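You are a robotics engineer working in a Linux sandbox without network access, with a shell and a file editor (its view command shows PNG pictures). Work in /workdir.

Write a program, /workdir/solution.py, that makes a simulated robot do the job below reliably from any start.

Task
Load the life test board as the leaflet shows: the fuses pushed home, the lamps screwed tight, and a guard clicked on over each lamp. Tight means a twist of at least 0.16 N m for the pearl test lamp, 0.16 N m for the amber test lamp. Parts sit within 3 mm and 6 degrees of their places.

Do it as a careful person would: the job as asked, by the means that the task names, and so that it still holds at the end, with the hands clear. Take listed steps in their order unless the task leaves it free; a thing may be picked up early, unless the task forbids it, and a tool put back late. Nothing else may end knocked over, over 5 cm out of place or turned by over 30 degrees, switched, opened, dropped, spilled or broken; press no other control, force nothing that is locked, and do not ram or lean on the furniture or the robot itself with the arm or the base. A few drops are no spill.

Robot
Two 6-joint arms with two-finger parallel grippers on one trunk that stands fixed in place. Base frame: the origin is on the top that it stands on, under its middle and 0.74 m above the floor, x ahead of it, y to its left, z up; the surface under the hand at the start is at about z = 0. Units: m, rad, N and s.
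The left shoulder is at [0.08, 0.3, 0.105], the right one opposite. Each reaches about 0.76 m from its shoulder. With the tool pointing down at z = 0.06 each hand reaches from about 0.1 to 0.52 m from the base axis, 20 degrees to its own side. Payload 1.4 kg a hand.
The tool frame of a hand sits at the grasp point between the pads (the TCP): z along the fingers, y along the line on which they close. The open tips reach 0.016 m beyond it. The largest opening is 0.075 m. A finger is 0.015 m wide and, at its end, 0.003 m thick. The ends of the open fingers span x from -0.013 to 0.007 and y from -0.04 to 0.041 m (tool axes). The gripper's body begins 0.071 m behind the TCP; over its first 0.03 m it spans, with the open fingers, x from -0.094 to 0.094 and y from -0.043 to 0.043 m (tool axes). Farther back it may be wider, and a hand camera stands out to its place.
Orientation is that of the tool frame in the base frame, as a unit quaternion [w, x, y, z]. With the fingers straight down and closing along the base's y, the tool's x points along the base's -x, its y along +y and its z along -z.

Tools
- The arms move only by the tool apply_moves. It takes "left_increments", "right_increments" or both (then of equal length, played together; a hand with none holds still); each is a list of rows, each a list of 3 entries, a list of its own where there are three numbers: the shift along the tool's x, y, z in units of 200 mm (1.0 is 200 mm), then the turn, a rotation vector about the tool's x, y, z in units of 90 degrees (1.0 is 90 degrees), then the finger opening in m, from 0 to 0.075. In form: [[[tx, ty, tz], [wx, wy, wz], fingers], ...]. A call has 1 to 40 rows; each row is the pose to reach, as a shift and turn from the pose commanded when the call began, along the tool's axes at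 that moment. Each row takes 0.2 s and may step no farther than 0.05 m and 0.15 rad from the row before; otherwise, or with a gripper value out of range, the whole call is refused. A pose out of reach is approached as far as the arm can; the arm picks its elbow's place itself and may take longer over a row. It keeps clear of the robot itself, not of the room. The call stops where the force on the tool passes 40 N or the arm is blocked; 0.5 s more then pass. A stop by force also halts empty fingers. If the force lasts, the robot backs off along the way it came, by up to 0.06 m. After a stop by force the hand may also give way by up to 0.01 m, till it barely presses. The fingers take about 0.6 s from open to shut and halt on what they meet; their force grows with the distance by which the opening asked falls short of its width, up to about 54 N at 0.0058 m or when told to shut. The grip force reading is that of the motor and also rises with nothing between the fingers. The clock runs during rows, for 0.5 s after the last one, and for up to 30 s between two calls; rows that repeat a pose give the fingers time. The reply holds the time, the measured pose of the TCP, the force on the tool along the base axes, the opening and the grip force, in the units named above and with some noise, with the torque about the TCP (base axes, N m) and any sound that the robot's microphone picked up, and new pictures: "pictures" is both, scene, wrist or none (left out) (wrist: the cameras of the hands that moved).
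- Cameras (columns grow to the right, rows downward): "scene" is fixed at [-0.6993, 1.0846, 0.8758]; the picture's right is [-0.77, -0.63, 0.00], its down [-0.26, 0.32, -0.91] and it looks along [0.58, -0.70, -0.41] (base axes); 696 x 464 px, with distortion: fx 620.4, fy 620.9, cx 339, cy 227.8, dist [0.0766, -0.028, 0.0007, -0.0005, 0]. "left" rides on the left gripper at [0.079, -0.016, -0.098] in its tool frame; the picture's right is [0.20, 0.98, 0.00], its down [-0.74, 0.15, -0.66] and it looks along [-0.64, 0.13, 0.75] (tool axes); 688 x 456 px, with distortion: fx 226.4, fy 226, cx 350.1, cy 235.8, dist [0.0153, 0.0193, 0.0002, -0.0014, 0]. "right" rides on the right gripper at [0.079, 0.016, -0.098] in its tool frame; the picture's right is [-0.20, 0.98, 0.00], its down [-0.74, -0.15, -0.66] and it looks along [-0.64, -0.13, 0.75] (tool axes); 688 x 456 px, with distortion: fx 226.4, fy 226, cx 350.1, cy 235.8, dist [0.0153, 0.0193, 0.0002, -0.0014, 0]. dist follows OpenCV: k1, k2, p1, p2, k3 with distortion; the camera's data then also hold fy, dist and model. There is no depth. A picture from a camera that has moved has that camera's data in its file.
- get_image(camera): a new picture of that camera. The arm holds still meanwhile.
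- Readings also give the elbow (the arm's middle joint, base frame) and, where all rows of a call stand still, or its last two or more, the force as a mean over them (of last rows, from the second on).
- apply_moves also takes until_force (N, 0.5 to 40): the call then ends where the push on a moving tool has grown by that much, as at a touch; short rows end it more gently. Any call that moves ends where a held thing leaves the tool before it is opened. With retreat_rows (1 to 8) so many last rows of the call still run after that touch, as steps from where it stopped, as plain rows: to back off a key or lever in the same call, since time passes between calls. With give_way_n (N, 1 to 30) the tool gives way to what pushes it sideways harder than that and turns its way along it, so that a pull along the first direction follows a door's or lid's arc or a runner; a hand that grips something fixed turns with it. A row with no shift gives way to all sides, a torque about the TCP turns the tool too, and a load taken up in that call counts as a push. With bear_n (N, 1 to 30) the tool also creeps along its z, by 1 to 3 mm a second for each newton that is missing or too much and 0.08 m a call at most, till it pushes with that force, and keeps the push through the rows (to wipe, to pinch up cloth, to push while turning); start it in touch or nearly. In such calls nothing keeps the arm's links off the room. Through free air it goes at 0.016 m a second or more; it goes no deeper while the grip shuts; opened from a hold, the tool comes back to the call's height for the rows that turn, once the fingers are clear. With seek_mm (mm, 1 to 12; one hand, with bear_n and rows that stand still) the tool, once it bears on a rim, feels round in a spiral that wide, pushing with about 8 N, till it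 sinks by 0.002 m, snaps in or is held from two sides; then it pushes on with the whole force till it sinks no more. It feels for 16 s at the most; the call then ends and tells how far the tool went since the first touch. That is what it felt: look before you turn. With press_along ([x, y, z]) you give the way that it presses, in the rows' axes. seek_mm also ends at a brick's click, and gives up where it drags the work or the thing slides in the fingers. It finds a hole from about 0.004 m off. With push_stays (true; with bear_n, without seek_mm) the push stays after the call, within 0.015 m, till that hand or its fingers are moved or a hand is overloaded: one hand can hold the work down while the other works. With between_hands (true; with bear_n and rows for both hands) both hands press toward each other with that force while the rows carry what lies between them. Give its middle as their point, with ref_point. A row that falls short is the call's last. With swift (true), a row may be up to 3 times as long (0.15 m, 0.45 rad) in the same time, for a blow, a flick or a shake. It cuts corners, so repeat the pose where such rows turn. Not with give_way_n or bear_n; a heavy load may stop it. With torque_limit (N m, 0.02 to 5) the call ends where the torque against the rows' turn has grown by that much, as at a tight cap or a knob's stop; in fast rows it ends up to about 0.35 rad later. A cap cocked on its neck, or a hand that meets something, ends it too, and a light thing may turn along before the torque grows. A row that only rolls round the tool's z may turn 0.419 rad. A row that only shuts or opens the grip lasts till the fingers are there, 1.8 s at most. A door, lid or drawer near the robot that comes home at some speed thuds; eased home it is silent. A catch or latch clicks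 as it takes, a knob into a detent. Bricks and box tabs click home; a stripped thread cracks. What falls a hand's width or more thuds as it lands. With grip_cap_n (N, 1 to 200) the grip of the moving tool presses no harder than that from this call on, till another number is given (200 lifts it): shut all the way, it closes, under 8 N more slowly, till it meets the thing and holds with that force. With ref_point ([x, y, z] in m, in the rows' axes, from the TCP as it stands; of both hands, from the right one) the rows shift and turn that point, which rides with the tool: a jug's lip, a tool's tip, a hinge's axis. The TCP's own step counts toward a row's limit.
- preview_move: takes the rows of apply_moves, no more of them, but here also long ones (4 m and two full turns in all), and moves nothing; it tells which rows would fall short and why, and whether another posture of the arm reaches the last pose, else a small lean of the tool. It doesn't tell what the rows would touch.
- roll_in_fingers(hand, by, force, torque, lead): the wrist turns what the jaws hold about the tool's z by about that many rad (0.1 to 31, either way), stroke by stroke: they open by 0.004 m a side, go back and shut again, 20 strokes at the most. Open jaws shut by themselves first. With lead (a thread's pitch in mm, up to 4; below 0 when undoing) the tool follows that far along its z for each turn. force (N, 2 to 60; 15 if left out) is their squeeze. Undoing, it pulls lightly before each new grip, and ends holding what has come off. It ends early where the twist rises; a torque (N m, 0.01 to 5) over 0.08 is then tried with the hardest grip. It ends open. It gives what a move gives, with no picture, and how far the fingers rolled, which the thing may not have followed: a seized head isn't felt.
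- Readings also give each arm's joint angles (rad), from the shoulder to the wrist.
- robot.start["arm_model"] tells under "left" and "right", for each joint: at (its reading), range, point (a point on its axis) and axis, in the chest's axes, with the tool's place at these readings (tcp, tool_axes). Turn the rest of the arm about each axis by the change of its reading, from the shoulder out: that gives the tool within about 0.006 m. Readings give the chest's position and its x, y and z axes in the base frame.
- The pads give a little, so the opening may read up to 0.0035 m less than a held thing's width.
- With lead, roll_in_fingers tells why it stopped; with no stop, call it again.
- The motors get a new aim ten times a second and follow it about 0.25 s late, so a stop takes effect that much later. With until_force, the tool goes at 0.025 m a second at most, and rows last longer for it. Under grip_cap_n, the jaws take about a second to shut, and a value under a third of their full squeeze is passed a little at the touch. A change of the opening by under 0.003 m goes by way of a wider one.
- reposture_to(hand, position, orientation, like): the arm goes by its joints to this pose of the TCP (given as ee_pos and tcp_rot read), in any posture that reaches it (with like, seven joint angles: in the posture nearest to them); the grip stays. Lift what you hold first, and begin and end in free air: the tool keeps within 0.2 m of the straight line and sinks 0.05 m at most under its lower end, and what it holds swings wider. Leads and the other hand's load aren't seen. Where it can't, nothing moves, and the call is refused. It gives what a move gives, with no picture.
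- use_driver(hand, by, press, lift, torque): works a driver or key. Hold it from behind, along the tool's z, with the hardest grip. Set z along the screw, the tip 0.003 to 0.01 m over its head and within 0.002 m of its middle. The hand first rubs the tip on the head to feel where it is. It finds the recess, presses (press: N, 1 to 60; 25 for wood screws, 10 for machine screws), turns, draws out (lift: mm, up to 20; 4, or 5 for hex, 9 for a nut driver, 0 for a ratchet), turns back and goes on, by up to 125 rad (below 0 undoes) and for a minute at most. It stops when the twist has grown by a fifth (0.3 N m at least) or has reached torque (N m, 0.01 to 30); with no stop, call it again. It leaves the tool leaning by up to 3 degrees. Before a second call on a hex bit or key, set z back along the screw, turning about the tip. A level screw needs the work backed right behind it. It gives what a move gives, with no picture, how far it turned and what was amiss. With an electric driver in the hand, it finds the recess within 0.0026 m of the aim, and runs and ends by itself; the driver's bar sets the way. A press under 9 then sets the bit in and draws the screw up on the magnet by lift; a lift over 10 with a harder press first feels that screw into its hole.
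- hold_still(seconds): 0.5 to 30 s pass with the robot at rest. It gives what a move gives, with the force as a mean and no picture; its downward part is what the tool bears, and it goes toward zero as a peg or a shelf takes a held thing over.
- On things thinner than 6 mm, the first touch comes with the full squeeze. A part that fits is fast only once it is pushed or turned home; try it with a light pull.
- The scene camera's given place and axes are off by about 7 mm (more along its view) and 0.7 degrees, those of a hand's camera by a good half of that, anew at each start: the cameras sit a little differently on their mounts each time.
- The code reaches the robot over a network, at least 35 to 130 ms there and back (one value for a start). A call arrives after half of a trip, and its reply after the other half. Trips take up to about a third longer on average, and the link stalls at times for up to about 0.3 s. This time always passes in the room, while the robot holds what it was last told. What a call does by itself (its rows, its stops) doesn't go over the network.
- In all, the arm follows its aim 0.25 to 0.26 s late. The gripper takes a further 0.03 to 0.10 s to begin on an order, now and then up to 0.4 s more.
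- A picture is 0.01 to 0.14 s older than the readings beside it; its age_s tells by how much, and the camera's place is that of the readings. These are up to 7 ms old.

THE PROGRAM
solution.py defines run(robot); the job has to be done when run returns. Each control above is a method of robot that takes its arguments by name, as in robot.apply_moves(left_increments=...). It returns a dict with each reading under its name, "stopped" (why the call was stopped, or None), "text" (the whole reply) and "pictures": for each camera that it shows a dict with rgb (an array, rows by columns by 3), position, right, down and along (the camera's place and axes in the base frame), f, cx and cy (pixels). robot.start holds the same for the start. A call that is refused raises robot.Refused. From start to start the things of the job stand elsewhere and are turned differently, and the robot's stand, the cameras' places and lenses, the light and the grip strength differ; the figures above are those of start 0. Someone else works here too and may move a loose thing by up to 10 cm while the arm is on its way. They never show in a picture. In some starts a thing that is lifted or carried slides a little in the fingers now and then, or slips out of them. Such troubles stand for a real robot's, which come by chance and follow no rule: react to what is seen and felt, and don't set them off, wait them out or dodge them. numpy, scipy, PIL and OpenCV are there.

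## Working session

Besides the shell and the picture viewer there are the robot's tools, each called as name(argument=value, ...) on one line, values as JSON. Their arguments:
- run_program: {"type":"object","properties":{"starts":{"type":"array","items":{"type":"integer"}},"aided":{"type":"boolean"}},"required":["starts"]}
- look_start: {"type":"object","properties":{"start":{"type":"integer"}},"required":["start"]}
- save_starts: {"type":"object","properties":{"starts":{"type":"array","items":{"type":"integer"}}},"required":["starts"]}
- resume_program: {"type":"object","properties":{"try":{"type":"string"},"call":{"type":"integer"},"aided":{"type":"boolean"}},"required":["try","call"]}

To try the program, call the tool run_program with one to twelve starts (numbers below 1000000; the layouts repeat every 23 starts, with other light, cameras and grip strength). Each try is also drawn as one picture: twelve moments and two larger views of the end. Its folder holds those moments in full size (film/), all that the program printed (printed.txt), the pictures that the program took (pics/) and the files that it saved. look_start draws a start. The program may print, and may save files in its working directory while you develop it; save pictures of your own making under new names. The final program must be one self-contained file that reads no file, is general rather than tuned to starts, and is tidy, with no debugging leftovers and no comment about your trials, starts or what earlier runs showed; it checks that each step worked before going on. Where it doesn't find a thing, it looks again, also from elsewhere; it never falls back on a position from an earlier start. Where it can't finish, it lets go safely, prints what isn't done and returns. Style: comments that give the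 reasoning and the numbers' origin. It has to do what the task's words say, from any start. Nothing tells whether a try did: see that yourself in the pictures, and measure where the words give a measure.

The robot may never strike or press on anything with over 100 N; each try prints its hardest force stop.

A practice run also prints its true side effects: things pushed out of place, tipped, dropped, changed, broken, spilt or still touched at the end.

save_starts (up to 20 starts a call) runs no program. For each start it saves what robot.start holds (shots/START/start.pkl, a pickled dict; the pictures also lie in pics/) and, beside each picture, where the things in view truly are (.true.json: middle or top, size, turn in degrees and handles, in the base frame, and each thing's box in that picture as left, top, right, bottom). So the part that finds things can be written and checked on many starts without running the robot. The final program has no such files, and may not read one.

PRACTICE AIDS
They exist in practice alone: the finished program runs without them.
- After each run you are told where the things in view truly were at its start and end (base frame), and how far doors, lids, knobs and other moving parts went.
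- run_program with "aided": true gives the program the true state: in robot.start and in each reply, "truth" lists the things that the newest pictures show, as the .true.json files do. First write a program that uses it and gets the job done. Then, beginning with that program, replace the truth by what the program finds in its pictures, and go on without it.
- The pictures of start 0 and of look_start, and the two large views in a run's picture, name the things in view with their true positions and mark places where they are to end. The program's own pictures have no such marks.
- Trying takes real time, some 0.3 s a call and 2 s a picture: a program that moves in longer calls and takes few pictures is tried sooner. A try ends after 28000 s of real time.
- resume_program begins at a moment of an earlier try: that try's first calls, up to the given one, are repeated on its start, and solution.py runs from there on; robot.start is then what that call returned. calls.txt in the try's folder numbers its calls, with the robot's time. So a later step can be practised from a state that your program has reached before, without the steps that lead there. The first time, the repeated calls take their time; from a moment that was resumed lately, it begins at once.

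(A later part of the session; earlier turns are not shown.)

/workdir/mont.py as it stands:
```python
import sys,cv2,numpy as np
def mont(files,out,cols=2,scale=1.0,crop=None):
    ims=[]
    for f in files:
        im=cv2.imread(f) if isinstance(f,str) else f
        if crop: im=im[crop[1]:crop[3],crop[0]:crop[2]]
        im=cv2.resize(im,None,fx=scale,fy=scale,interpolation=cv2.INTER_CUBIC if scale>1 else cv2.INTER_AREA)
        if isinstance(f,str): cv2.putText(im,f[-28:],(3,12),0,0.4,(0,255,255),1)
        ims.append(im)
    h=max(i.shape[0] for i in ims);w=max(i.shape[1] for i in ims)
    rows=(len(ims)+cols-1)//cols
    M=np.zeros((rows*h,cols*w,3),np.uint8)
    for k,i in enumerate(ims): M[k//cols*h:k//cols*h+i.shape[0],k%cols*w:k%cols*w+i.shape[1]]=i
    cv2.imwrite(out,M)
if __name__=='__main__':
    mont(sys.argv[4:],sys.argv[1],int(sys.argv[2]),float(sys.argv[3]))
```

View /workdir/tmp/a.png

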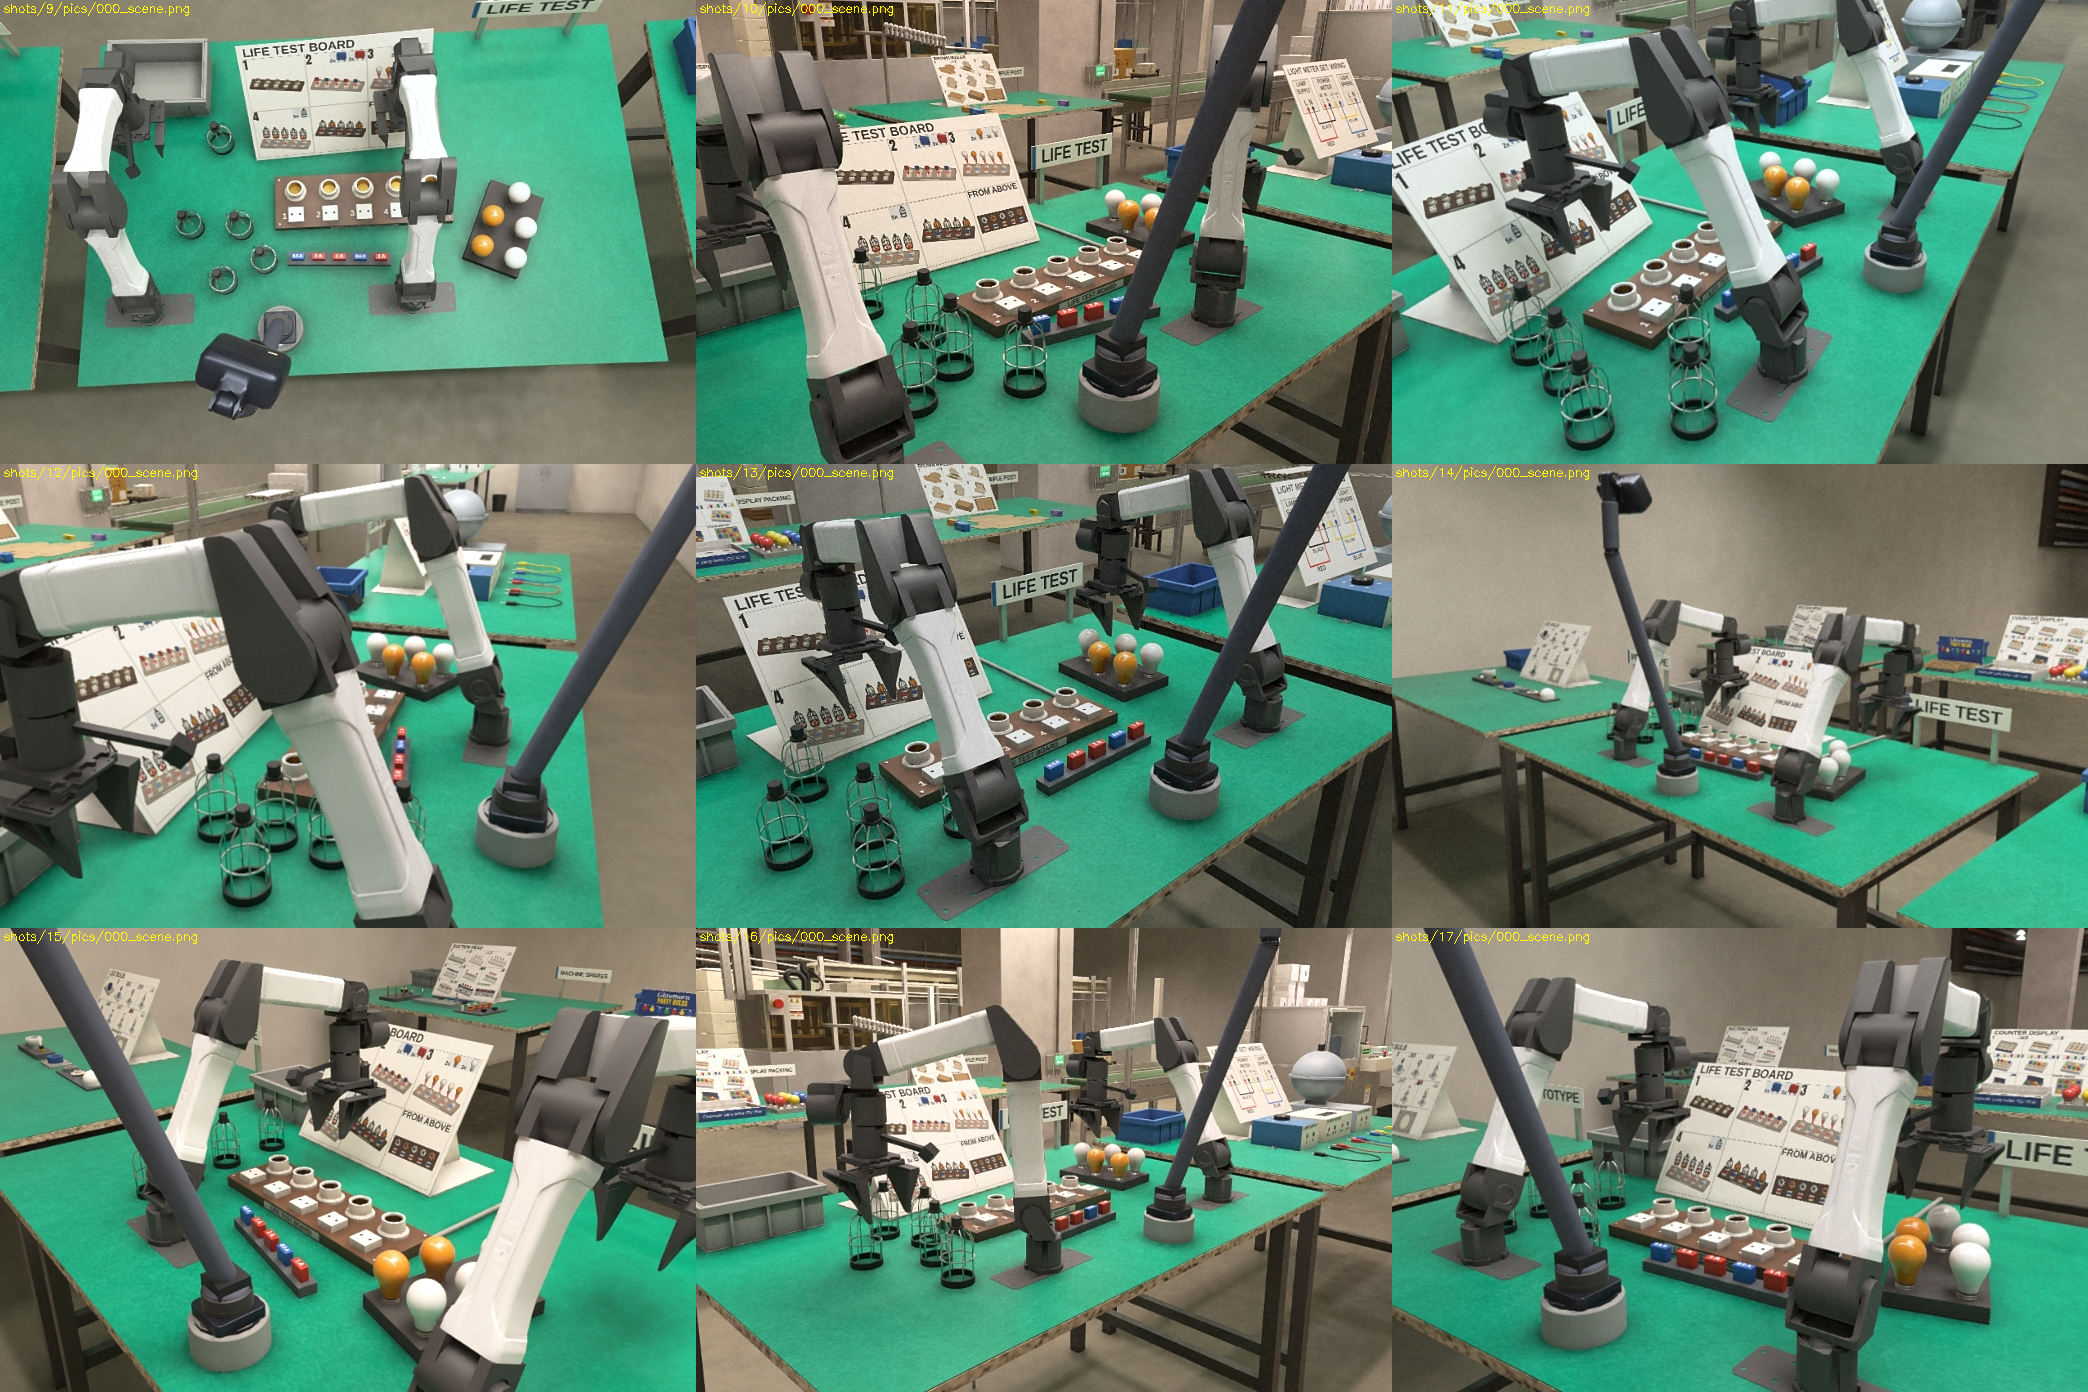

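look_start(start=3)

```text
time_s: 0.0
left_ee_pos: [0.3967, 0.2938, 0.1185]
left_tcp_rot: [-0.003, -0.003, 1.0, -0.005]
left_ft_force: [-0.9, -0.4, 0.1]
left_torque: [0.0, 0.01, 0.0]
left_grip_width: 0.075
left_gripper_force: 0.1
left_joint angles: [0.01, 0.429, 0.0, 1.326, 1.389, 1.56, 0.016]
left_elbow: [0.19, 0.299, 0.345]
right_ee_pos: [0.1583, -0.5382, 0.1252]
right_tcp_rot: [-0.008, 0.004, 1.0, 0.004]
right_ft_force: [-0.1, -0.4, -0.2]
right_torque: [-0.04, -0.02, 0.0]
right_grip_width: 0.075
right_gripper_force: 0.1
right_joint angles: [-1.028, 0.035, 0.0, 1.792, 1.33, 1.58, -1.019]
right_elbow: [0.0748, -0.3249, 0.3691]
chest position: [0.0001, -0.0001, 0.1049]
chest axes: [[1.0, 0.0, 0.0], [0.0, 1.0, 0.0], [0.0, 0.0, 1.0]]
pictures: runs/003_start3/pics/000_scene.png, runs/003_start3/pics/000_right.png, runs/003_start3/pics/000_left.png
```

```bash
cd /workdir; python3 - <<'E'
import json,glob,pickle
N={}
for s in range(26):
    for c in ['scene','left','right']:
        j=json.load(open(f'shots/{s}/pics/000_{c}.true.json'))
        if set(j)-{'time_s','things'}: print(j.keys())
        for t in j['things']:
            N.setdefault(t['name'],t)
for k,v in N.items(): print(v)
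for s in range(26):
    d=pickle.load(open(f'shots/{s}/start.pkl','rb'))
    from scipy.spatial.transform import Rotation as R
    import numpy as np
    np.set_printoptions(precision=4,suppress=True,linewidth=200)
    for h in ['left','right']:
        p=d['pictures'][h]; q=d[h+'_tcp_rot']; Rm=R.from_quat(q,scalar_first=True).as_matrix()
        print(s,h,Rm.T@(p['position']-d[h+'_ee_pos']),Rm.T@p['along'],Rm.T@p['right'],p['f'],p['cx'],p['cy'],p['rgb'].shape,p.get('dist'),p.get('model'))
E
```

```text
{'name': 'red fuse', 'centre': [0.187, -0.103, 0.023], 'size': [0.03, 0.014, 0.036], 'yaw': -86.0, 'tilt': 0, 'foot_top_z': [0.005, 0.041], 'box': [355, 281, 365, 293]}
{'name': 'blue fuse', 'centre': [0.193, -0.199, 0.023], 'size': [0.03, 0.014, 0.036], 'yaw': -86.0, 'tilt': 0, 'foot_top_z': [0.005, 0.041], 'box': [374, 268, 384, 280]}
{'name': 'pearl test lamp', 'centre': [0.395, -0.558, 0.049], 'size': [0.049, 0.049, 0.088], 'yaw': -78.0, 'tilt': 0, 'foot_top_z': [0.005, 0.093], 'box': [386, 200, 400, 220]}
{'name': 'amber test lamp', 'centre': [0.306, -0.499, 0.049], 'size': [0.049, 0.049, 0.088], 'yaw': -78.0, 'tilt': 0, 'foot_top_z': [0.005, 0.093], 'box': [398, 211, 412, 234]}
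{'name': 'wire guard', 'centre': [0.113, 0.084, 0.057], 'size': [0.059, 0.059, 0.114], 'yaw': -99.0, 'tilt': 0, 'foot_top_z': [0.0, 0.114], 'box': [326, 294, 350, 342]}
{'name': 'small parts crate', 'centre': [0.62, 0.28, 0.045], 'size': [0.24, 0.17, 0.09], 'yaw': -91.0, 'tilt': 0, 'foot_top_z': [0.0, 0.09], 'box': [83, 248, 198, 328]}
{'name': 'lamp holding block', 'centre': [0.387, -0.521, 0.012], 'size': [0.13, 0.205, 0.023], 'yaw': -78.0, 'tilt': 0, 'foot_top_z': [0.0, 0.023], 'box': [353, 212, 423, 243]}
{'name': 'leaflet', 'centre': [0.582, 0.377, 0.133], 'size': [0.42, 0.193, 0.265], 'yaw': -92.0, 'tilt': 0, 'foot_top_z': [0.0, 0.265], 'box': [86, 133, 281, 312]}
{'name': 'fuse holding strip', 'centre': [0.19, 0.329, 0.009], 'size': [0.24, 0.03, 0.017], 'yaw': -89.0, 'tilt': 0, 'foot_top_z': [0.0, 0.017], 'box': [332, 262, 390, 315]}
0 left [ 0.079  -0.0157 -0.0979] [-0.6424  0.1322  0.7549] [0.2039 0.979  0.0021] 226.4 350.1 235.8 (456, 688, 3) [ 0.0153  0.0193  0.0002 -0.0014  0.    ] radial
0 right [ 0.0775  0.0156 -0.0989] [-0.6425 -0.1334  0.7546] [-0.2035  0.9791 -0.0002] 226.4 350.1 235.8 (456, 688, 3) [ 0.0153  0.0193  0.0002 -0.0014  0.    ] radial
1 left [ 0.0791 -0.0167 -0.098 ] [-0.6427  0.1357  0.7539] [ 0.2044  0.9789 -0.0021] 226.4 350.1 235.8 (456, 688, 3) [ 0.0153  0.0193  0.0002 -0.0014  0.    ] radial
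1 right [ 0.0774  0.0166 -0.0986] [-0.6435 -0.131   0.7541] [-0.2009  0.9797 -0.0012] 226.4 350.1 235.8 (456, 688, 3) [ 0.0153  0.0193  0.0002 -0.0014  0.    ] radial
2 left [ 0.0792 -0.0161 -0.0978] [-0.6438  0.1312  0.7539] [0.2023 0.9794 0.0021] 226.4 350.1 235.8 (456, 688, 3) [ 0.0153  0.0193  0.0002 -0.0014  0.    ] radial
2 right [ 0.0774  0.0162 -0.0985] [-0.6437 -0.1338  0.7534] [-0.2034  0.9791 -0.    ] 226.4 350.1 235.8 (456, 688, 3) [ 0.0153  0.0193  0.0002 -0.0014  0.    ] radial
3 left [ 0.0783 -0.0157 -0.0981] [-0.6434  0.1321  0.7541] [ 0.2012  0.9796 -0.0001] 226.4 350.1 235.8 (456, 688, 3) [ 0.0153  0.0193  0.0002 -0.0014  0.    ] radial
3 right [ 0.0797  0.0155 -0.099 ] [-0.6427 -0.1332  0.7545] [-0.2045  0.9789 -0.0013] 226.4 350.1 235.8 (456, 688, 3) [ 0.0153  0.0193  0.0002 -0.0014  0.    ] radial
4 left [ 0.0789 -0.0158 -0.0977] [-0.6438  0.133   0.7536] [ 0.2013  0.9795 -0.0009] 226.4 350.1 235.8 (456, 688, 3) [ 0.0153  0.0193  0.0002 -0.0014  0.    ] radial
4 right [ 0.0788  0.0148 -0.0987] [-0.6428 -0.1323  0.7546] [-0.2033  0.9791 -0.0015] 226.4 350.1 235.8 (456, 688, 3) [ 0.0153  0.0193  0.0002 -0.0014  0.    ] radial
5 left [ 0.0781 -0.0163 -0.0977] [-0.6417  0.1337  0.7552] [ 0.201   0.9796 -0.0025] 226.4 350.1 235.8 (456, 688, 3) [ 0.0153  0.0193  0.0002 -0.0014  0.    ] radial
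5 right [ 0.0798  0.0172 -0.099 ] [-0.6415 -0.1327  0.7557] [-0.2039  0.979  -0.0011] 226.4 350.1 235.8 (456, 688, 3) [ 0.0153  0.0193  0.0002 -0.0014  0.    ] radial
6 left [ 0.0785 -0.0159 -0.0979] [-0.642   0.1327  0.7551] [0.2033 0.9792 0.0008] 226.4 350.1 235.8 (456, 688, 3) [ 0.0153  0.0193  0.0002 -0.0014  0.    ] radial
6 right [ 0.0789  0.0145 -0.0988] [-0.6435 -0.1341  0.7536] [-0.2026  0.9793  0.0012] 226.4 350.1 235.8 (456, 688, 3) [ 0.0153  0.0193  0.0002 -0.0014  0.    ] radial
7 left [ 0.0787 -0.0169 -0.0979] [-0.6427  0.1315  0.7548] [0.2029 0.9792 0.0022] 226.4 350.1 235.8 (456, 688, 3) [ 0.0153  0.0193  0.0002 -0.0014  0.    ] radial
7 right [ 0.078   0.0175 -0.0989] [-0.6418 -0.1351  0.7549] [-0.2031  0.9792  0.0027] 226.4 350.1 235.8 (456, 688, 3) [ 0.0153  0.0193  0.0002 -0.0014  0.    ] radial
8 left [ 0.0782 -0.0158 -0.0981] [-0.6435  0.1336  0.7538] [0.2044 0.9789 0.0011] 226.4 350.1 235.8 (456, 688, 3) [ 0.0153  0.0193  0.0002 -0.0014  0.    ] radial
8 right [ 0.0798  0.0157 -0.0987] [-0.6437 -0.1337  0.7535] [-0.2025  0.9793  0.0007] 226.4 350.1 235.8 (456, 688, 3) [ 0.0153  0.0193  0.0002 -0.0014  0.    ] radial
9 left [ 0.0793 -0.016  -0.098 ] [-0.6429  0.1325  0.7545] [ 0.2007  0.9797 -0.0011] 226.4 350.1 235.8 (456, 688, 3) [ 0.0153  0.0193  0.0002 -0.0014  0.    ] radial
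9 right [ 0.0772  0.0151 -0.0989] [-0.6423 -0.1316  0.755 ] [-0.2023  0.9793 -0.0014] 226.4 350.1 235.8 (456, 688, 3) [ 0.0153  0.0193  0.0002 -0.0014  0.    ] radial
10 left [ 0.0791 -0.0164 -0.0977] [-0.6441  0.1319  0.7535] [0.2017 0.9795 0.001 ] 226.4 350.1 235.8 (456, 688, 3) [ 0.0153  0.0193  0.0002 -0.0014  0.    ] radial
10 right [ 0.0771  0.0166 -0.0985] [-0.6436 -0.1335  0.7536] [-0.204   0.979  -0.0007] 226.4 350.1 235.8 (456, 688, 3) [ 0.0153  0.0193  0.0002 -0.0014  0.    ] radial
11 left [ 0.0781 -0.0167 -0.0977] [-0.6442  0.1326  0.7532] [ 0.2013  0.9796 -0.0003] 226.4 350.1 235.8 (456, 688, 3) [ 0.0153  0.0193  0.0002 -0.0014  0.    ] radial
11 right [ 0.0796  0.0175 -0.099 ] [-0.6423 -0.1329  0.7549] [-0.2032  0.9791 -0.0007] 226.4 350.1 235.8 (456, 688, 3) [ 0.0153  0.0193  0.0002 -0.0014  0.    ] radial
12 left [ 0.0789 -0.0168 -0.0979] [-0.6446  0.1307  0.7532] [0.2017 0.9794 0.0026] 226.4 350.1 235.8 (456, 688, 3) [ 0.0153  0.0193  0.0002 -0.0014  0.    ] radial
12 right [ 0.078   0.017  -0.0988] [-0.6435 -0.1331  0.7539] [-0.2022  0.9794  0.0005] 226.4 350.1 235.8 (456, 688, 3) [ 0.0153  0.0193  0.0002 -0.0014  0.    ] radial
13 left [ 0.0786 -0.016  -0.0984] [-0.6426  0.1342  0.7544] [0.2045 0.9789 0.0001] 226.4 350.1 235.8 (456, 688, 3) [ 0.0153  0.0193  0.0002 -0.0014  0.    ] radial
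13 right [ 0.0786  0.015  -0.0988] [-0.644  -0.1329  0.7535] [-0.2012  0.9796  0.0008] 226.4 350.1 235.8 (456, 688, 3) [ 0.0153  0.0193  0.0002 -0.0014  0.    ] radial
14 left [ 0.0789 -0.0159 -0.0983] [-0.6417  0.1323  0.7554] [ 0.2017  0.9794 -0.0003] 226.4 350.1 235.8 (456, 688, 3) [ 0.0153  0.0193  0.0002 -0.0014  0.    ] radial
14 right [ 0.0778  0.0149 -0.099 ] [-0.6427 -0.1331  0.7545] [-0.203   0.9792 -0.0002] 226.4 350.1 235.8 (456, 688, 3) [ 0.0153  0.0193  0.0002 -0.0014  0.    ] radial
15 left [ 0.0792 -0.0166 -0.0982] [-0.6451  0.1332  0.7524] [ 0.2021  0.9795 -0.0002] 226.4 350.1 235.8 (456, 688, 3) [ 0.0153  0.0193  0.0002 -0.0014  0.    ] radial
15 right [ 0.0776  0.0166 -0.0986] [-0.6434 -0.1323  0.754 ] [-0.202   0.9795 -0.0006] 226.4 350.1 235.8 (456, 688, 3) [ 0.0153  0.0193  0.0002 -0.0014  0.    ] radial
16 left [ 0.0766 -0.0155 -0.0964] [-0.6422  0.1331  0.7549] [ 0.2024  0.9793 -0.0005] 226.4 350.1 235.8 (456, 688, 3) [ 0.0153  0.0193  0.0002 -0.0014  0.    ] radial
16 right [ 0.0797  0.0156 -0.0987] [-0.6428 -0.1314  0.7547] [-0.202   0.9794 -0.0017] 226.4 350.1 235.8 (456, 688, 3) [ 0.0153  0.0193  0.0002 -0.0014  0.    ] radial
17 left [ 0.0787 -0.0153 -0.0981] [-0.644   0.1332  0.7533] [ 0.2025  0.9794 -0.0002] 226.4 350.1 235.8 (456, 688, 3) [ 0.0153  0.0193  0.0002 -0.0014  0.    ] radial
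17 right [ 0.0786  0.015  -0.0991] [-0.6419 -0.1331  0.7552] [-0.2034  0.9791 -0.0004] 226.4 350.1 235.8 (456, 688, 3) [ 0.0153  0.0193  0.0002 -0.0014  0.    ] radial
18 left [ 0.079  -0.0169 -0.098 ] [-0.6439  0.1329  0.7535] [0.2027 0.9793 0.0004] 226.4 350.1 235.8 (456, 688, 3) [ 0.0153  0.0193  0.0002 -0.0014  0.    ] radial
18 right [ 0.0779  0.0174 -0.0989] [-0.6431 -0.1333  0.7541] [-0.2027  0.9793  0.0002] 226.4 350.1 235.8 (456, 688, 3) [ 0.0153  0.0193  0.0002 -0.0014  0.    ] radial
19 left [ 0.078  -0.0166 -0.0979] [-0.6432  0.1312  0.7544] [0.202  0.9794 0.0021] 226.4 350.1 235.8 (456, 688, 3) [ 0.0153  0.0193  0.0002 -0.0014  0.    ] radial
19 right [ 0.0798  0.0173 -0.0987] [-0.6421 -0.1338  0.7549] [-0.2017  0.9795  0.0022] 226.4 350.1 235.8 (456, 688, 3) [ 0.0153  0.0193  0.0002 -0.0014  0.    ] radial
20 left [ 0.079  -0.0164 -0.0977] [-0.6433  0.1338  0.7538] [ 0.2018  0.9793 -0.0016] 226.4 350.1 235.8 (456, 688, 3) [ 0.0153  0.0193  0.0002 -0.0014  0.    ] radial
20 right [ 0.0775  0.0156 -0.0985] [-0.6424 -0.1328  0.7547] [-0.203   0.9792 -0.0005] 226.4 350.1 235.8 (456, 688, 3) [ 0.0153  0.0193  0.0002 -0.0014  0.    ] radial
21 left [ 0.0783 -0.0169 -0.0979] [-0.6442  0.1341  0.753 ] [0.2045 0.9789 0.0007] 226.4 350.1 235.8 (456, 688, 3) [ 0.0153  0.0193  0.0002 -0.0014  0.    ] radial
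21 right [ 0.0783  0.0173 -0.0983] [-0.6452 -0.1328  0.7523] [-0.2015  0.9796  0.0001] 226.4 350.1 235.8 (456, 688, 3) [ 0.0153  0.0193  0.0002 -0.0014  0.    ] radial
22 left [ 0.0791 -0.0165 -0.0979] [-0.6422  0.1318  0.7552] [0.2021 0.9793 0.001 ] 226.4 350.1 235.8 (456, 688, 3) [ 0.0153  0.0193  0.0002 -0.0014  0.    ] radial
22 right [ 0.0771  0.0163 -0.0988] [-0.6419 -0.1339  0.7551] [-0.2033  0.9792  0.0007] 226.4 350.1 235.8 (456, 688, 3) [ 0.0153  0.0193  0.0002 -0.0014  0.    ] radial
23 left [ 0.0785 -0.0159 -0.098 ] [-0.6424  0.1325  0.7548] [0.203  0.9791 0.0011] 226.4 350.1 235.8 (456, 688, 3) [ 0.0153  0.0193  0.0002 -0.0014  0.    ] radial
23 right [ 0.0792  0.0151 -0.0984] [-0.6425 -0.1321  0.7549] [-0.2025  0.9793 -0.0009] 226.4 350.1 235.8 (456, 688, 3) [ 0.0153  0.0193  0.0002 -0.0014  0.    ] radial
24 left [ 0.0787 -0.0168 -0.098 ] [-0.6411  0.1331  0.7559] [ 0.2017  0.9795 -0.0014] 226.4 350.1 235.8 (456, 688, 3) [ 0.0153  0.0193  0.0002 -0.0014  0.    ] radial
24 right [ 0.0779  0.0174 -0.0987] [-0.6425 -0.1338  0.7545] [-0.2036  0.9791  0.0003] 226.4 350.1 235.8 (456, 688, 3) [ 0.0153  0.0193  0.0002 -0.0014  0.    ] radial
25 left [ 0.0784 -0.016  -0.098 ] [-0.6429  0.1335  0.7542] [0.204  0.979  0.0008] 226.4 350.1 235.8 (456, 688, 3) [ 0.0153  0.0193  0.0002 -0.0014  0.    ] radial
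25 right [ 0.0788  0.0153 -0.0986] [-0.6434 -0.1344  0.7537] [-0.2038  0.979   0.0007] 226.4 350.1 235.8 (456, 688, 3) [ 0.0153  0.0193  0.0002 -0.0014  0.    ] radial
```

```bash
cd /workdir; python3 - <<'E'
from mont import *
mont(['runs/003_start3/pics/000_scene.png'],'tmp/a.png',1,2.2)
a=cv2.imread('shots/3/pics/000_scene.png')[0:240,90:340]
b=cv2.imread('shots/6/pics/000_scene.png')[130:290,270:460]
c=cv2.imread('shots/17/pics/000_scene.png')[125:305,255:460]
mont([cv2.resize(x,(750,700),interpolation=cv2.INTER_CUBIC) for x in (a,b,c)],'tmp/b.png',3,1)
E
```

```text
(no output)
```

View /workdir/tmp/a.png

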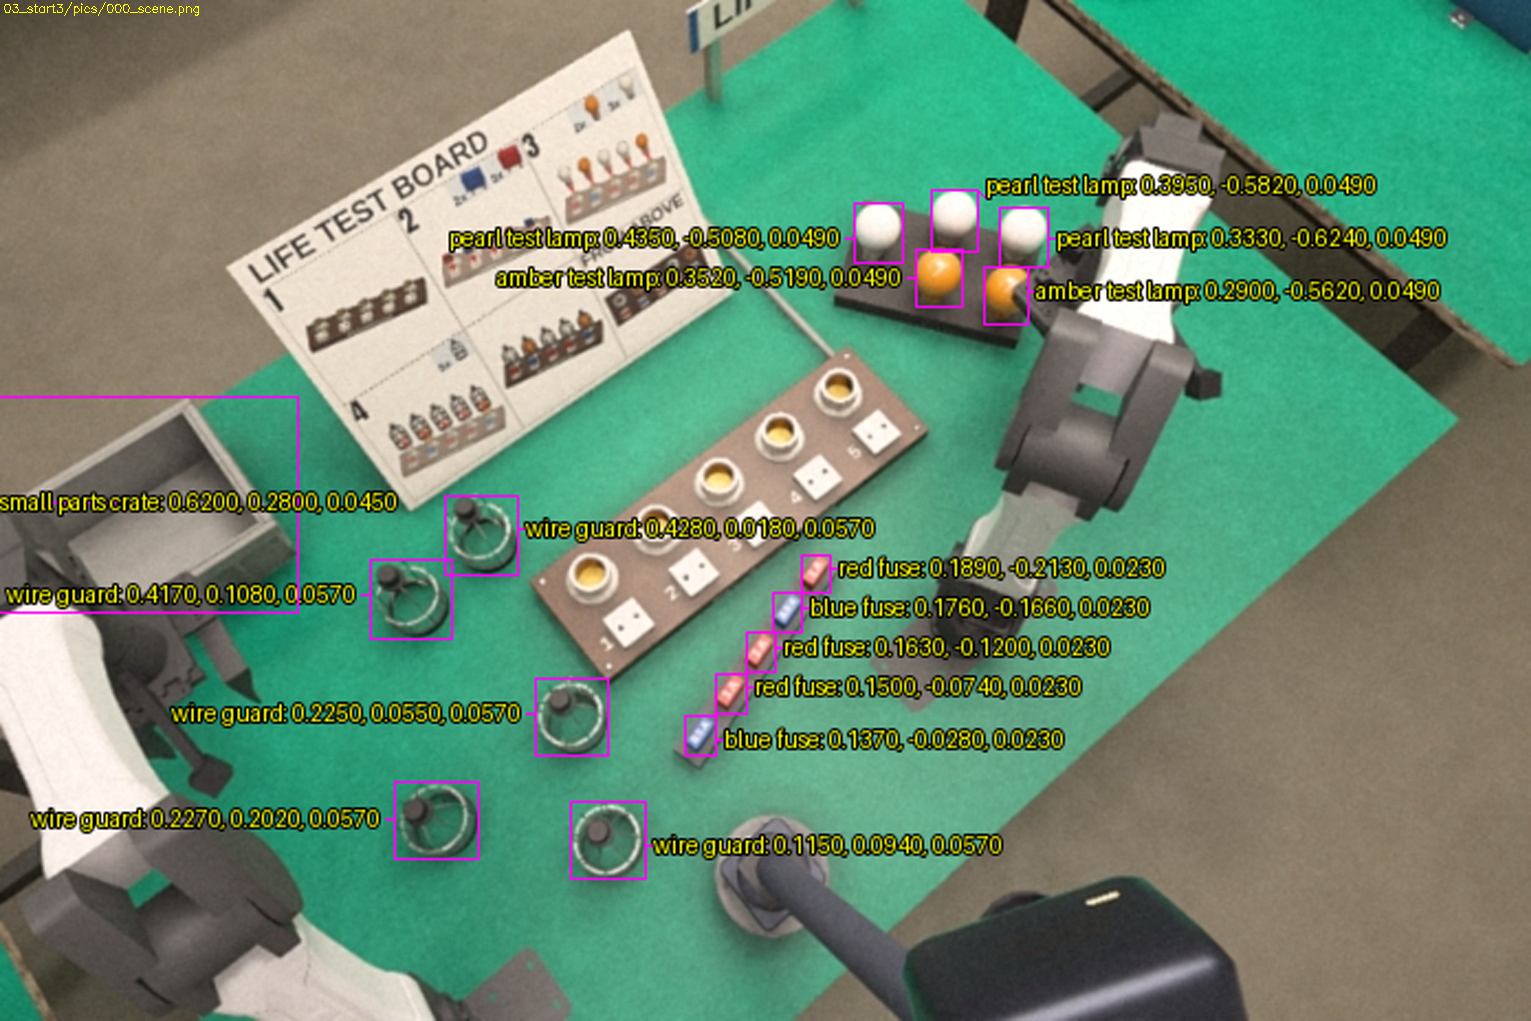

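View /workdir/tmp/b.png

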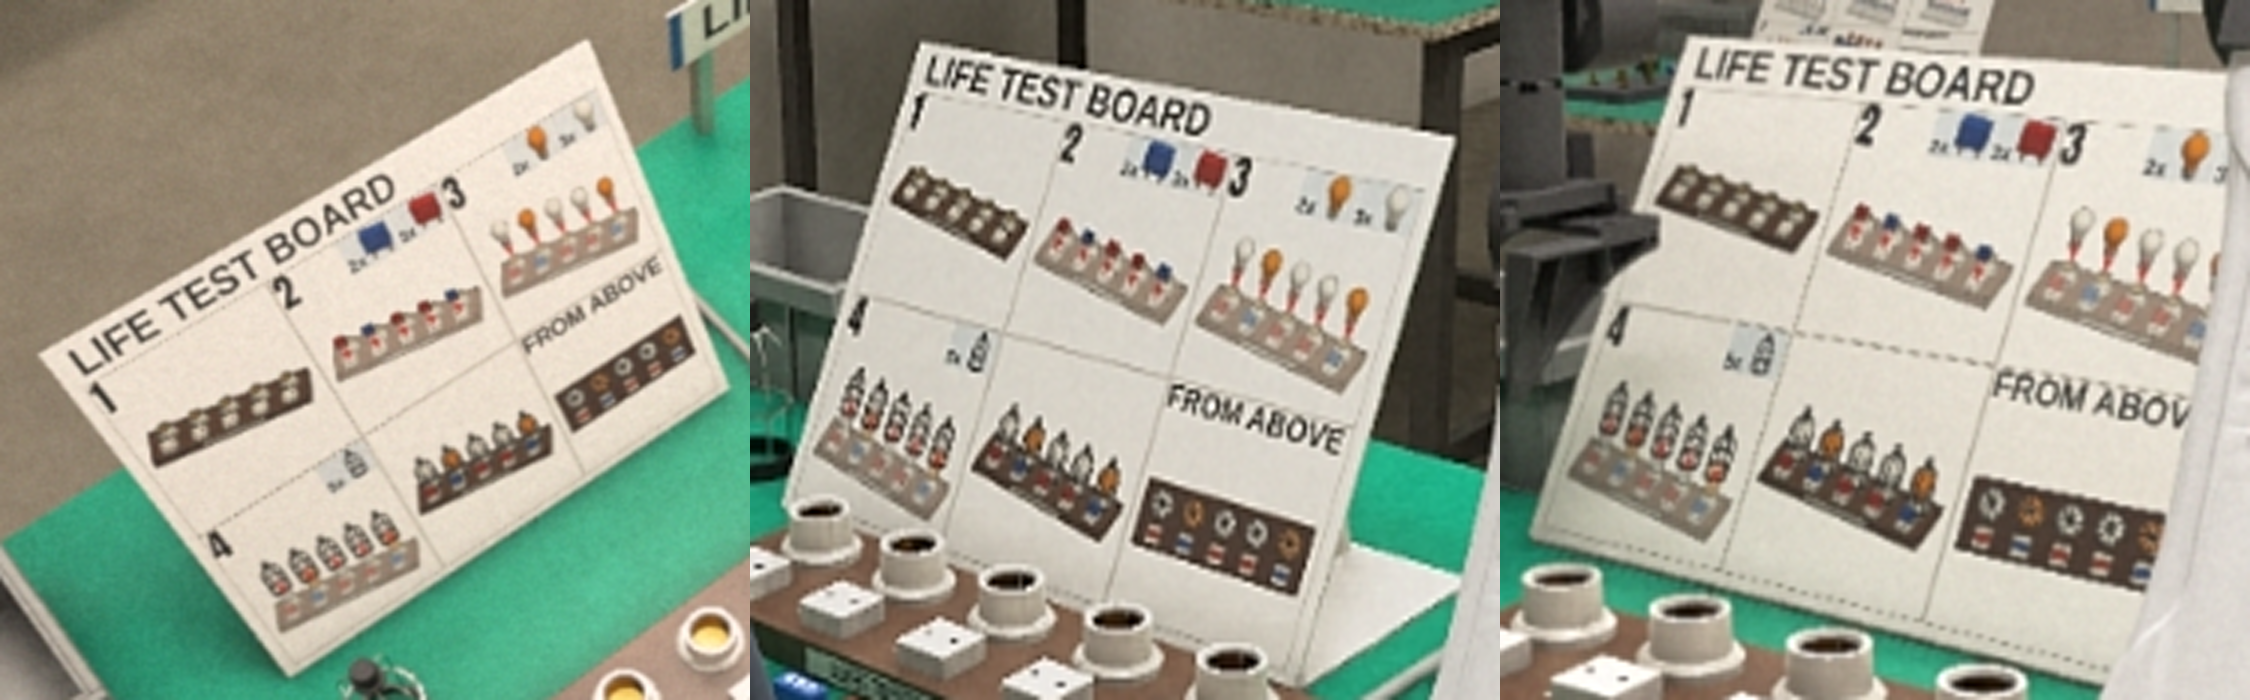

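```bash
cd /workdir; mkdir -p dev; cat > dev/kin0.py <<'E'
import numpy as np, cv2, pickle, time
from scipy.spatial.transform import Rotation as Rot
np.set_printoptions(precision=4,suppress=True,linewidth=200)
def rv(v): return cv2.Rodrigues(np.asarray(v,float))[0]
def logR(R): return Rot.from_matrix(R).as_rotvec()
def pose(R=None,p=None):
    T=np.eye(4)
    if R is not None: T[:3,:3]=R
    if p is not None: T[:3,3]=p
    return T
def inv(T): return pose(T[:3,:3].T,-T[:3,:3].T@T[:3,3])
def Rz(a): return rv([0,0,a])
DOWN=np.diag([-1.,1,-1])
def tool_R(yaw=0.,tilt=0.,az=None):
    """yaw about vertical; then lean the fingers by tilt towards azimuth az"""
    if az is None: az=yaw
    return rv(-tilt*np.array([-np.sin(az),np.cos(az),0]))@Rz(yaw)@DOWN
class Kin:
    J=[0,1,3,4,5,6]
    def __init__(s,start,h):
        m=start['arm_model'][h]; c=np.array([0,0,0.105])
        s.at=np.array(m['at'])[s.J]; s.lim=np.array(m['range'])[s.J]
        s.pt=np.array(m['point'])[s.J]+c; s.ax=np.array(m['axis'])[s.J]; s.ax/=np.linalg.norm(s.ax,axis=1)[:,None]
        u,_,vt=np.linalg.svd(np.array(m['tool_axes']).T)
        s.T0=pose(u@vt,np.array(m['tcp'])+c)
    def fk(s,q,full=False):
        T=np.eye(4);P=[];A=[]
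        for i in range(6):
            P.append(T[:3,:3]@s.pt[i]+T[:3,3]);A.append(T[:3,:3]@s.ax[i])
            R=rv(s.ax[i]*(q[i]-s.at[i])); T=T@pose(R,s.pt[i]-R@s.pt[i])
        T=T@s.T0
        return (T,np.array(P),np.array(A)) if full else T
    def jac(s,q):
        T,P,A=s.fk(q,True)
        return T,np.vstack([np.cross(A,T[:3,3]-P).T,A.T])
    def ik(s,G,q=None,it=40):
        if q is None:
            d=G[:2,3]-s.pt[0,:2]; a=np.arctan2(d[1],d[0])*s.ax[0,2]
            q=np.array([a,0.3,1.5,1.3,1.57,0])
        q=q.copy()
        for k in range(it):
            T,J=s.jac(q); e=np.r_[G[:3,3]-T[:3,3],logR(G[:3,:3]@T[:3,:3].T)]
            if np.abs(e).max()<1e-5: break
            W=np.array([1,1,1,.2,.2,.2])[:,None]
            d=np.linalg.solve((W*J).T@(W*J)+1e-5*np.eye(6),(W*J).T@(W[:,0]*e))
            q+=d*min(1,0.4/np.abs(d).max())
        ok=np.abs(e).max()<1e-3
        return q,(min((q-s.lim[:,0]).min(),(s.lim[:,1]-q).min()) if ok else -9)
E
cd dev; python3 - <<'E'
from kin0 import *
d=pickle.load(open('../shots/1/start.pkl','rb'))
k=Kin(d,'right')
print(k.pt,k.ax,k.T0)
print('min outward tilt (deg) for margin 0.02')
rs=np.arange(0.10,0.70,0.03)
print('z\\r ',' '.join('%4d'%(r*1000) for r in rs))
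for z in [0.03,0.05,0.07,0.09,0.10,0.11,0.12,0.14,0.16,0.18,0.2,0.22,0.25,0.28,0.32]:
    row=[]
    for r in rs:
        for t in list(range(0,20,1))+list(range(20,95,5)):
            q,m=k.ik(pose(tool_R(0,np.radians(t)),[0.06+r,-0.3,z]),it=15)
            if m>0.02: row.append('%4d'%t);break
        else: row.append('   -')
    print('%4d'%(z*1000),' '.join(row))
E
```

```text
[[ 0.06   -0.3     0.0641]
 [ 0.08   -0.2997  0.105 ]
 [ 0.1917 -0.2984  0.3442]
 [ 0.4427 -0.2955  0.3692]
 [ 0.482  -0.2951  0.2951]
 [ 0.4424 -0.2952  0.2599]] [[ 0.      0.      1.    ]
 [-0.0117  0.9999  0.    ]
 [-0.0117  0.9999  0.    ]
 [-0.0117  0.9999  0.    ]
 [-0.9999 -0.0117  0.0027]
 [-0.0029  0.01   -0.9999]] [[-1.      0.0035 -0.0029  0.398 ]
 [ 0.0035  0.9999  0.01   -0.2937]
 [ 0.0029  0.01   -0.9999  0.1291]
 [ 0.      0.      0.      1.    ]]
min outward tilt (deg) for margin 0.02
z\r   100  130  160  190  220  250  280  310  339  370  400  429  459  490  520  549  580  610  640  669
  30    0    0    0    0    0    0    0    0    0    0    0    0    1    7   14   20   30   35   45   50
  50    0    0    0    0    0    0    0    0    0    0    0    0    3    9   15   25   30   35   45   50
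  70    0    0    0    0    0    0    0    0    0    0    0    0    5   11   17   25   30   40   45   55
  90    0    0    0    0    0    0    0    0    0    0    0    2    7   13   19   30   35   40   45   55
 100    0    0    0    0    0    0    0    0    0    0    0    4    8   14   20   30   35   40   50   55
 110    0    0    0    0    0    0    0    0    0    0    1    5   10   15   25   30   35   45   50   55
 120    0    0    0    0    0    0    0    0    0    0    2    6   11   16   25   30   35   45   50   55
 140    0    0    0    0    0    0    0    0    0    2    6    9   14   19   25   35   40   45   50   60
 160    9    1    0    0    0    0    0    0    3    6    9   13   17   25   30   35   40   50   55   60
 180   18   10    5    3    2    2    3    5    7    9   12   16   20   25   35   40   45   50   55   65
 200   25   17   12    9    7    7    8    9   11   13   16   19   25   30   35   40   45   55   60   65
 220   35   25   18   15   13   12   12   13   15   17   19   25   30   35   40   45   50   55   60   70
 250   40   35   30   25   20   19   19   20   25   25   25   30   35   40   45   50   55   60   65   70
 280   45   40   35   30   30   30   30   30   30   30   30   35   40   45   50   55   60   65   70   75
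 320   55   50   45   40   40   35   35   35   35   40   40   45   45   50   55   60   65   70   75   85
```

```bash
cd /workdir; cat > dev/lib0.py <<'E'
LOG=[]
class Rig:
    def __init__(s,robot):
        s.r=robot; s.last=robot.start; s.k={h:Kin(robot.start,h) for h in('left','right')} if 'arm_model' in robot.start else None
        s.cmd={h:s.meas(h) for h in('left','right')}; s.open={'left':0.075,'right':0.075}
        LOG.append(('start',{},robot.start,dict(s.cmd)))
    def meas(s,h): return pose(Rot.from_quat(s.last[h+'_tcp_rot'],scalar_first=True).as_matrix(),s.last[h+'_ee_pos'])
    def q(s,h): return np.array(s.last[h+'_joint angles'])[Kin.J]
    def call(s,name,**kw):
        r=getattr(s.r,name)(**kw)
        if 'left_ee_pos' in r or 'right_ee_pos' in r: s.last={**s.last,**r}
        LOG.append((name,kw,r,dict(s.cmd))); return r
    def path(s,h,Ts,op=None,**kw):
        if op is not None: s.open[h]=op
        I=inv(s.cmd[h]); rows=[]
        for T in Ts:
            D=I@T; rows.append([(D[:3,3]/0.2).tolist(),(logR(D[:3,:3])/(np.pi/2)).tolist(),s.open[h]])
        s.cmd[h]=Ts[-1]
        return s.call('apply_moves',**{h+'_increments':rows},**kw)
    def line(s,A,B,step=0.03,turn=0.12):
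        w=logR(B[:3,:3]@A[:3,:3].T); d=B[:3,3]-A[:3,3]
        n=int(max(1,np.ceil(np.linalg.norm(d)/step),np.ceil(np.linalg.norm(w)/turn)))
        return [pose(rv(w*t)@A[:3,:3],A[:3,3]+d*t) for t in np.arange(1,n+1)/n]
    def go(s,h,T,step=0.03,turn=0.12,hold=0,**kw):
        r=s.path(h,s.line(s.cmd[h],T,step,turn)+[T]*hold,**kw)
        M=s.meas(h)
        print('t %.1f'%r['time_s'],h,'cmd',T[:3,3],'err mm',((M[:3,3]-T[:3,3])*1e3).round(1),'deg',np.degrees(logR(M[:3,:3]@T[:3,:3].T)).round(1),'F',r[h+'_ft_force'],r[h+'_torque'],r[h+'_grip_width'],r['stopped'])
        return r
def dump():
    pickle.dump(LOG,open('log.pkl','wb'))
def run(robot):
    try: main(Rig(robot))
    finally: dump()
E
cat > dev/e1.py <<'E'
def main(g):
    D=np.radians
    h='right'
    r=g.go(h,pose(tool_R(0,D(15)),[0.36,-0.29,0.19]),pictures='wrist'); print(r['text']); print(r.keys())
    r=g.call('preview_move',right_increments=[[[0,0,-1],[0,0,0],0.075]]); print(r)
    r=g.call('preview_move',right_increments=[[[0,0,0],[0,0,0],0.075]]); print(r)
    for yaw,tilt,az,p in [(30,20,30,[0.30,-0.17,0.22]),(0,10,45,[0.28,-0.10,0.18]),(0,0,0,[0.28,-0.10,0.14]),(0,0,0,[0.30,-0.10,0.10]),(0,0,0,[0.34,-0.12,0.10]),(0,0,0,[0.34,-0.2,0.09]),(0,0,0,[0.28,-0.2,0.08]),
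       (45,0,0,[0.30,-0.18,0.09]),(90,0,0,[0.30,-0.15,0.09]),(90,0,0,[0.28,-0.08,0.09]),(130,0,0,[0.28,-0.1,0.10]),(90,0,0,[0.2,-0.1,0.10]),(90,0,0,[0.28,-0.15,0.16]),(0,0,0,[0.28,-0.15,0.16]),(-50,0,0,[0.3,-0.2,0.10]),(0,0,0,[0.19,-0.13,0.08]),(0,0,0,[0.3,-0.13,0.12]),(0,-20,0,[0.3,-0.12,0.085]),(0,30,30,[0.3,-0.15,0.26])]:
        r=g.go(h,pose(tool_R(D(yaw),D(tilt),D(az)),p),pictures='wrist')
        if r['stopped']: print(r['text']); break
    print(r.get('truth'))
    r=g.call('get_image',camera='scene'); print(r['text'],r.keys())
    print(r.get('truth'))
E
cat dev/kin0.py dev/lib0.py dev/e1.py > solution.py
```

```text
(no output)
```

run_program(starts=[1], aided=true)

```text
start 1: the program ran to its end; ended at 34 s after 23 calls; force stops 0; side effects: none; picture: runs/004_start1/film.png
truly, at the start (base frame, m): red fuse middle [0.139, -0.059, 0.023], turned -82.0 degrees; blue fuse middle [0.153, -0.154, 0.023], turned -82.0 degrees; red fuse middle [0.146, -0.106, 0.023], turned -82.0 degrees; red fuse middle [0.159, -0.201, 0.023], turned -82.0 degrees; blue fuse middle [0.132, -0.011, 0.023], turned -82.0 degrees; pearl test lamp middle [0.345, -0.453, 0.049], turned -72.0 degrees; amber test lamp middle [0.251, -0.403, 0.049], turned -72.0 degrees; pearl test lamp middle [0.405, -0.394, 0.049], turned -72.0 degrees; pearl test lamp middle [0.273, -0.476, 0.049], turned -72.0 degrees; amber test lamp middle [0.322, -0.381, 0.049], turned -72.0 degrees; wire guard middle [0.159, 0.269, 0.057], turned -108.0 degrees; wire guard middle [0.106, 0.109, 0.057], turned -64.0 degrees; wire guard middle [0.369, 0.305, 0.057], turned -70.0 degrees; wire guard middle [0.216, 0.161, 0.057], turned -123.0 degrees; wire guard middle [0.26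, 0.269, 0.057], turned -97.0 degrees; lamp holding block middle [0.333, -0.417, 0.012], turned -72.0 degrees
truly, at the end (base frame, m): red fuse middle [0.139, -0.059, 0.023], turned -82.0 degrees; blue fuse middle [0.153, -0.154, 0.023], turned -82.0 degrees; red fuse middle [0.146, -0.106, 0.023], turned -82.0 degrees; red fuse middle [0.159, -0.201, 0.023], turned -82.0 degrees; blue fuse middle [0.132, -0.011, 0.023], turned -82.0 degrees; pearl test lamp middle [0.345, -0.453, 0.049], turned -72.0 degrees; amber test lamp middle [0.251, -0.403, 0.049], turned -72.0 degrees; pearl test lamp middle [0.405, -0.394, 0.049], turned -72.0 degrees; pearl test lamp middle [0.273, -0.476, 0.049], turned -72.0 degrees; amber test lamp middle [0.322, -0.381, 0.049], turned -72.0 degrees; wire guard middle [0.159, 0.269, 0.057], turned -108.0 degrees; wire guard middle [0.106, 0.109, 0.057], turned -64.0 degrees; wire guard middle [0.369, 0.305, 0.057], turned -70.0 degrees; wire guard middle [0.216, 0.161, 0.057], turned -123.0 degrees; wire guard middle [0.26, 0.269, 0.057], turned -97.0 degrees; small parts crate middle [0.62, 0.38, 0.045], turned -91.0 degrees
small parts crate', 'centre': [0.62, 0.38, 0.045], 'size': [0.24, 0.17, 0.09], 'yaw': -91.0, 'tilt': 0, 'foot_top_z': [0.0, 0.09]}]
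taken dict_keys(['stopped', 'text', 'taken', 'truth', 'pictures'])
[{'name': 'red fuse', 'centre': [0.139, -0.059, 0.023], 'size': [0.03, 0.014, 0.036], 'yaw': -82.0, 'tilt': 0, 'foot_top_z': [0.005, 0.041]}, {'name': 'blue fuse', 'centre': [0.153, -0.154, 0.023], 'size': [0.03, 0.014, 0.036], 'yaw': -82.0, 'tilt': 0, 'foot_top_z': [0.005, 0.041]}, {'name': 'red fuse', 'centre': [0.146, -0.106, 0.023], 'size': [0.03, 0.014, 0.036], 'yaw': -82.0, 'tilt': 0, 'foot_top_z': [0.005, 0.041]}, {'name': 'red fuse', 'centre': [0.159, -0.201, 0.023], 'size': [0.03, 0.014, 0.036], 'yaw': -82.0, 'tilt': 0, 'foot_top_z': [0.005, 0.041]}, {'name': 'blue fuse', 'centre': [0.132, -0.011, 0.023], 'size': [0.03, 0.014, 0.036], 'yaw': -82.0, 'tilt': 0, 'foot_top_z': [0.005, 0.041]}, {'name': 'pearl test lamp', 'centre': [0.345, -0.453, 0.049], 'size': [0.049, 0.049, 0.088], 'yaw': -72.0, 'tilt': 0, 'foot_top_z': [0.005, 0.093]}, {'name': 'amber test lamp', 'centre': [0.251, -0.403, 0.049], 'size': [0.049, 0.049, 0.088], 'yaw': -72.0, 'tilt': 0, 'foot_top_z': [0.005, 0.093]}, {'name': 'pearl test lamp', 'centre': [0.405, -0.394, 0.049], 'size': [0.049, 0.049, 0.088], 'yaw': -72.0, 'tilt': 0, 'foot_top_z': [0.005, 0.093]}, {'name': 'pearl test lamp', 'centre': [0.273, -0.476, 0.049], 'size': [0.049, 0.049, 0.088], 'yaw': -72.0, 'tilt': 0, 'foot_top_z': [0.005, 0.093]}, {'name': 'amber test lamp', 'centre': [0.322, -0.381, 0.049], 'size': [0.049, 0.049, 0.088], 'yaw': -72.0, 'tilt': 0, 'foot_top_z': [0.005, 0.093]}, {'name': 'wire guard', 'centre': [0.159, 0.269, 0.057], 'size': [0.059, 0.059, 0.114], 'yaw': -108.0, 'tilt': 0, 'foot_top_z': [0.0, 0.114]}, {'name': 'wire guard', 'centre': [0.106, 0.109, 0.057], 'size': [0.059, 0.059, 0.114], 'yaw': -64.0, 'tilt': 0, 'foot_top_z': [0.0, 0.114]},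 {'name': 'wire guard', 'centre': [0.369, 0.305, 0.057], 'size': [0.059, 0.059, 0.114], 'yaw': -70.0, 'tilt': 0, 'foot_top_z': [0.0, 0.114]}, {'name': 'wire guard', 'centre': [0.216, 0.161, 0.057], 'size': [0.059, 0.059, 0.114], 'yaw': -123.0, 'tilt': 0, 'foot_top_z': [0.0, 0.114]}, {'name': 'wire guard', 'centre': [0.26, 0.269, 0.057], 'size': [0.059, 0.059, 0.114], 'yaw': -97.0, 'tilt': 0, 'foot_top_z': [0.0, 0.114]}, {'name': 'small parts crate', 'centre': [0.62, 0.38, 0.045], 'size': [0.24, 0.17, 0.09], 'yaw': -91.0, 'tilt': 0, 'foot_top_z': [0.0, 0.09]}]
```

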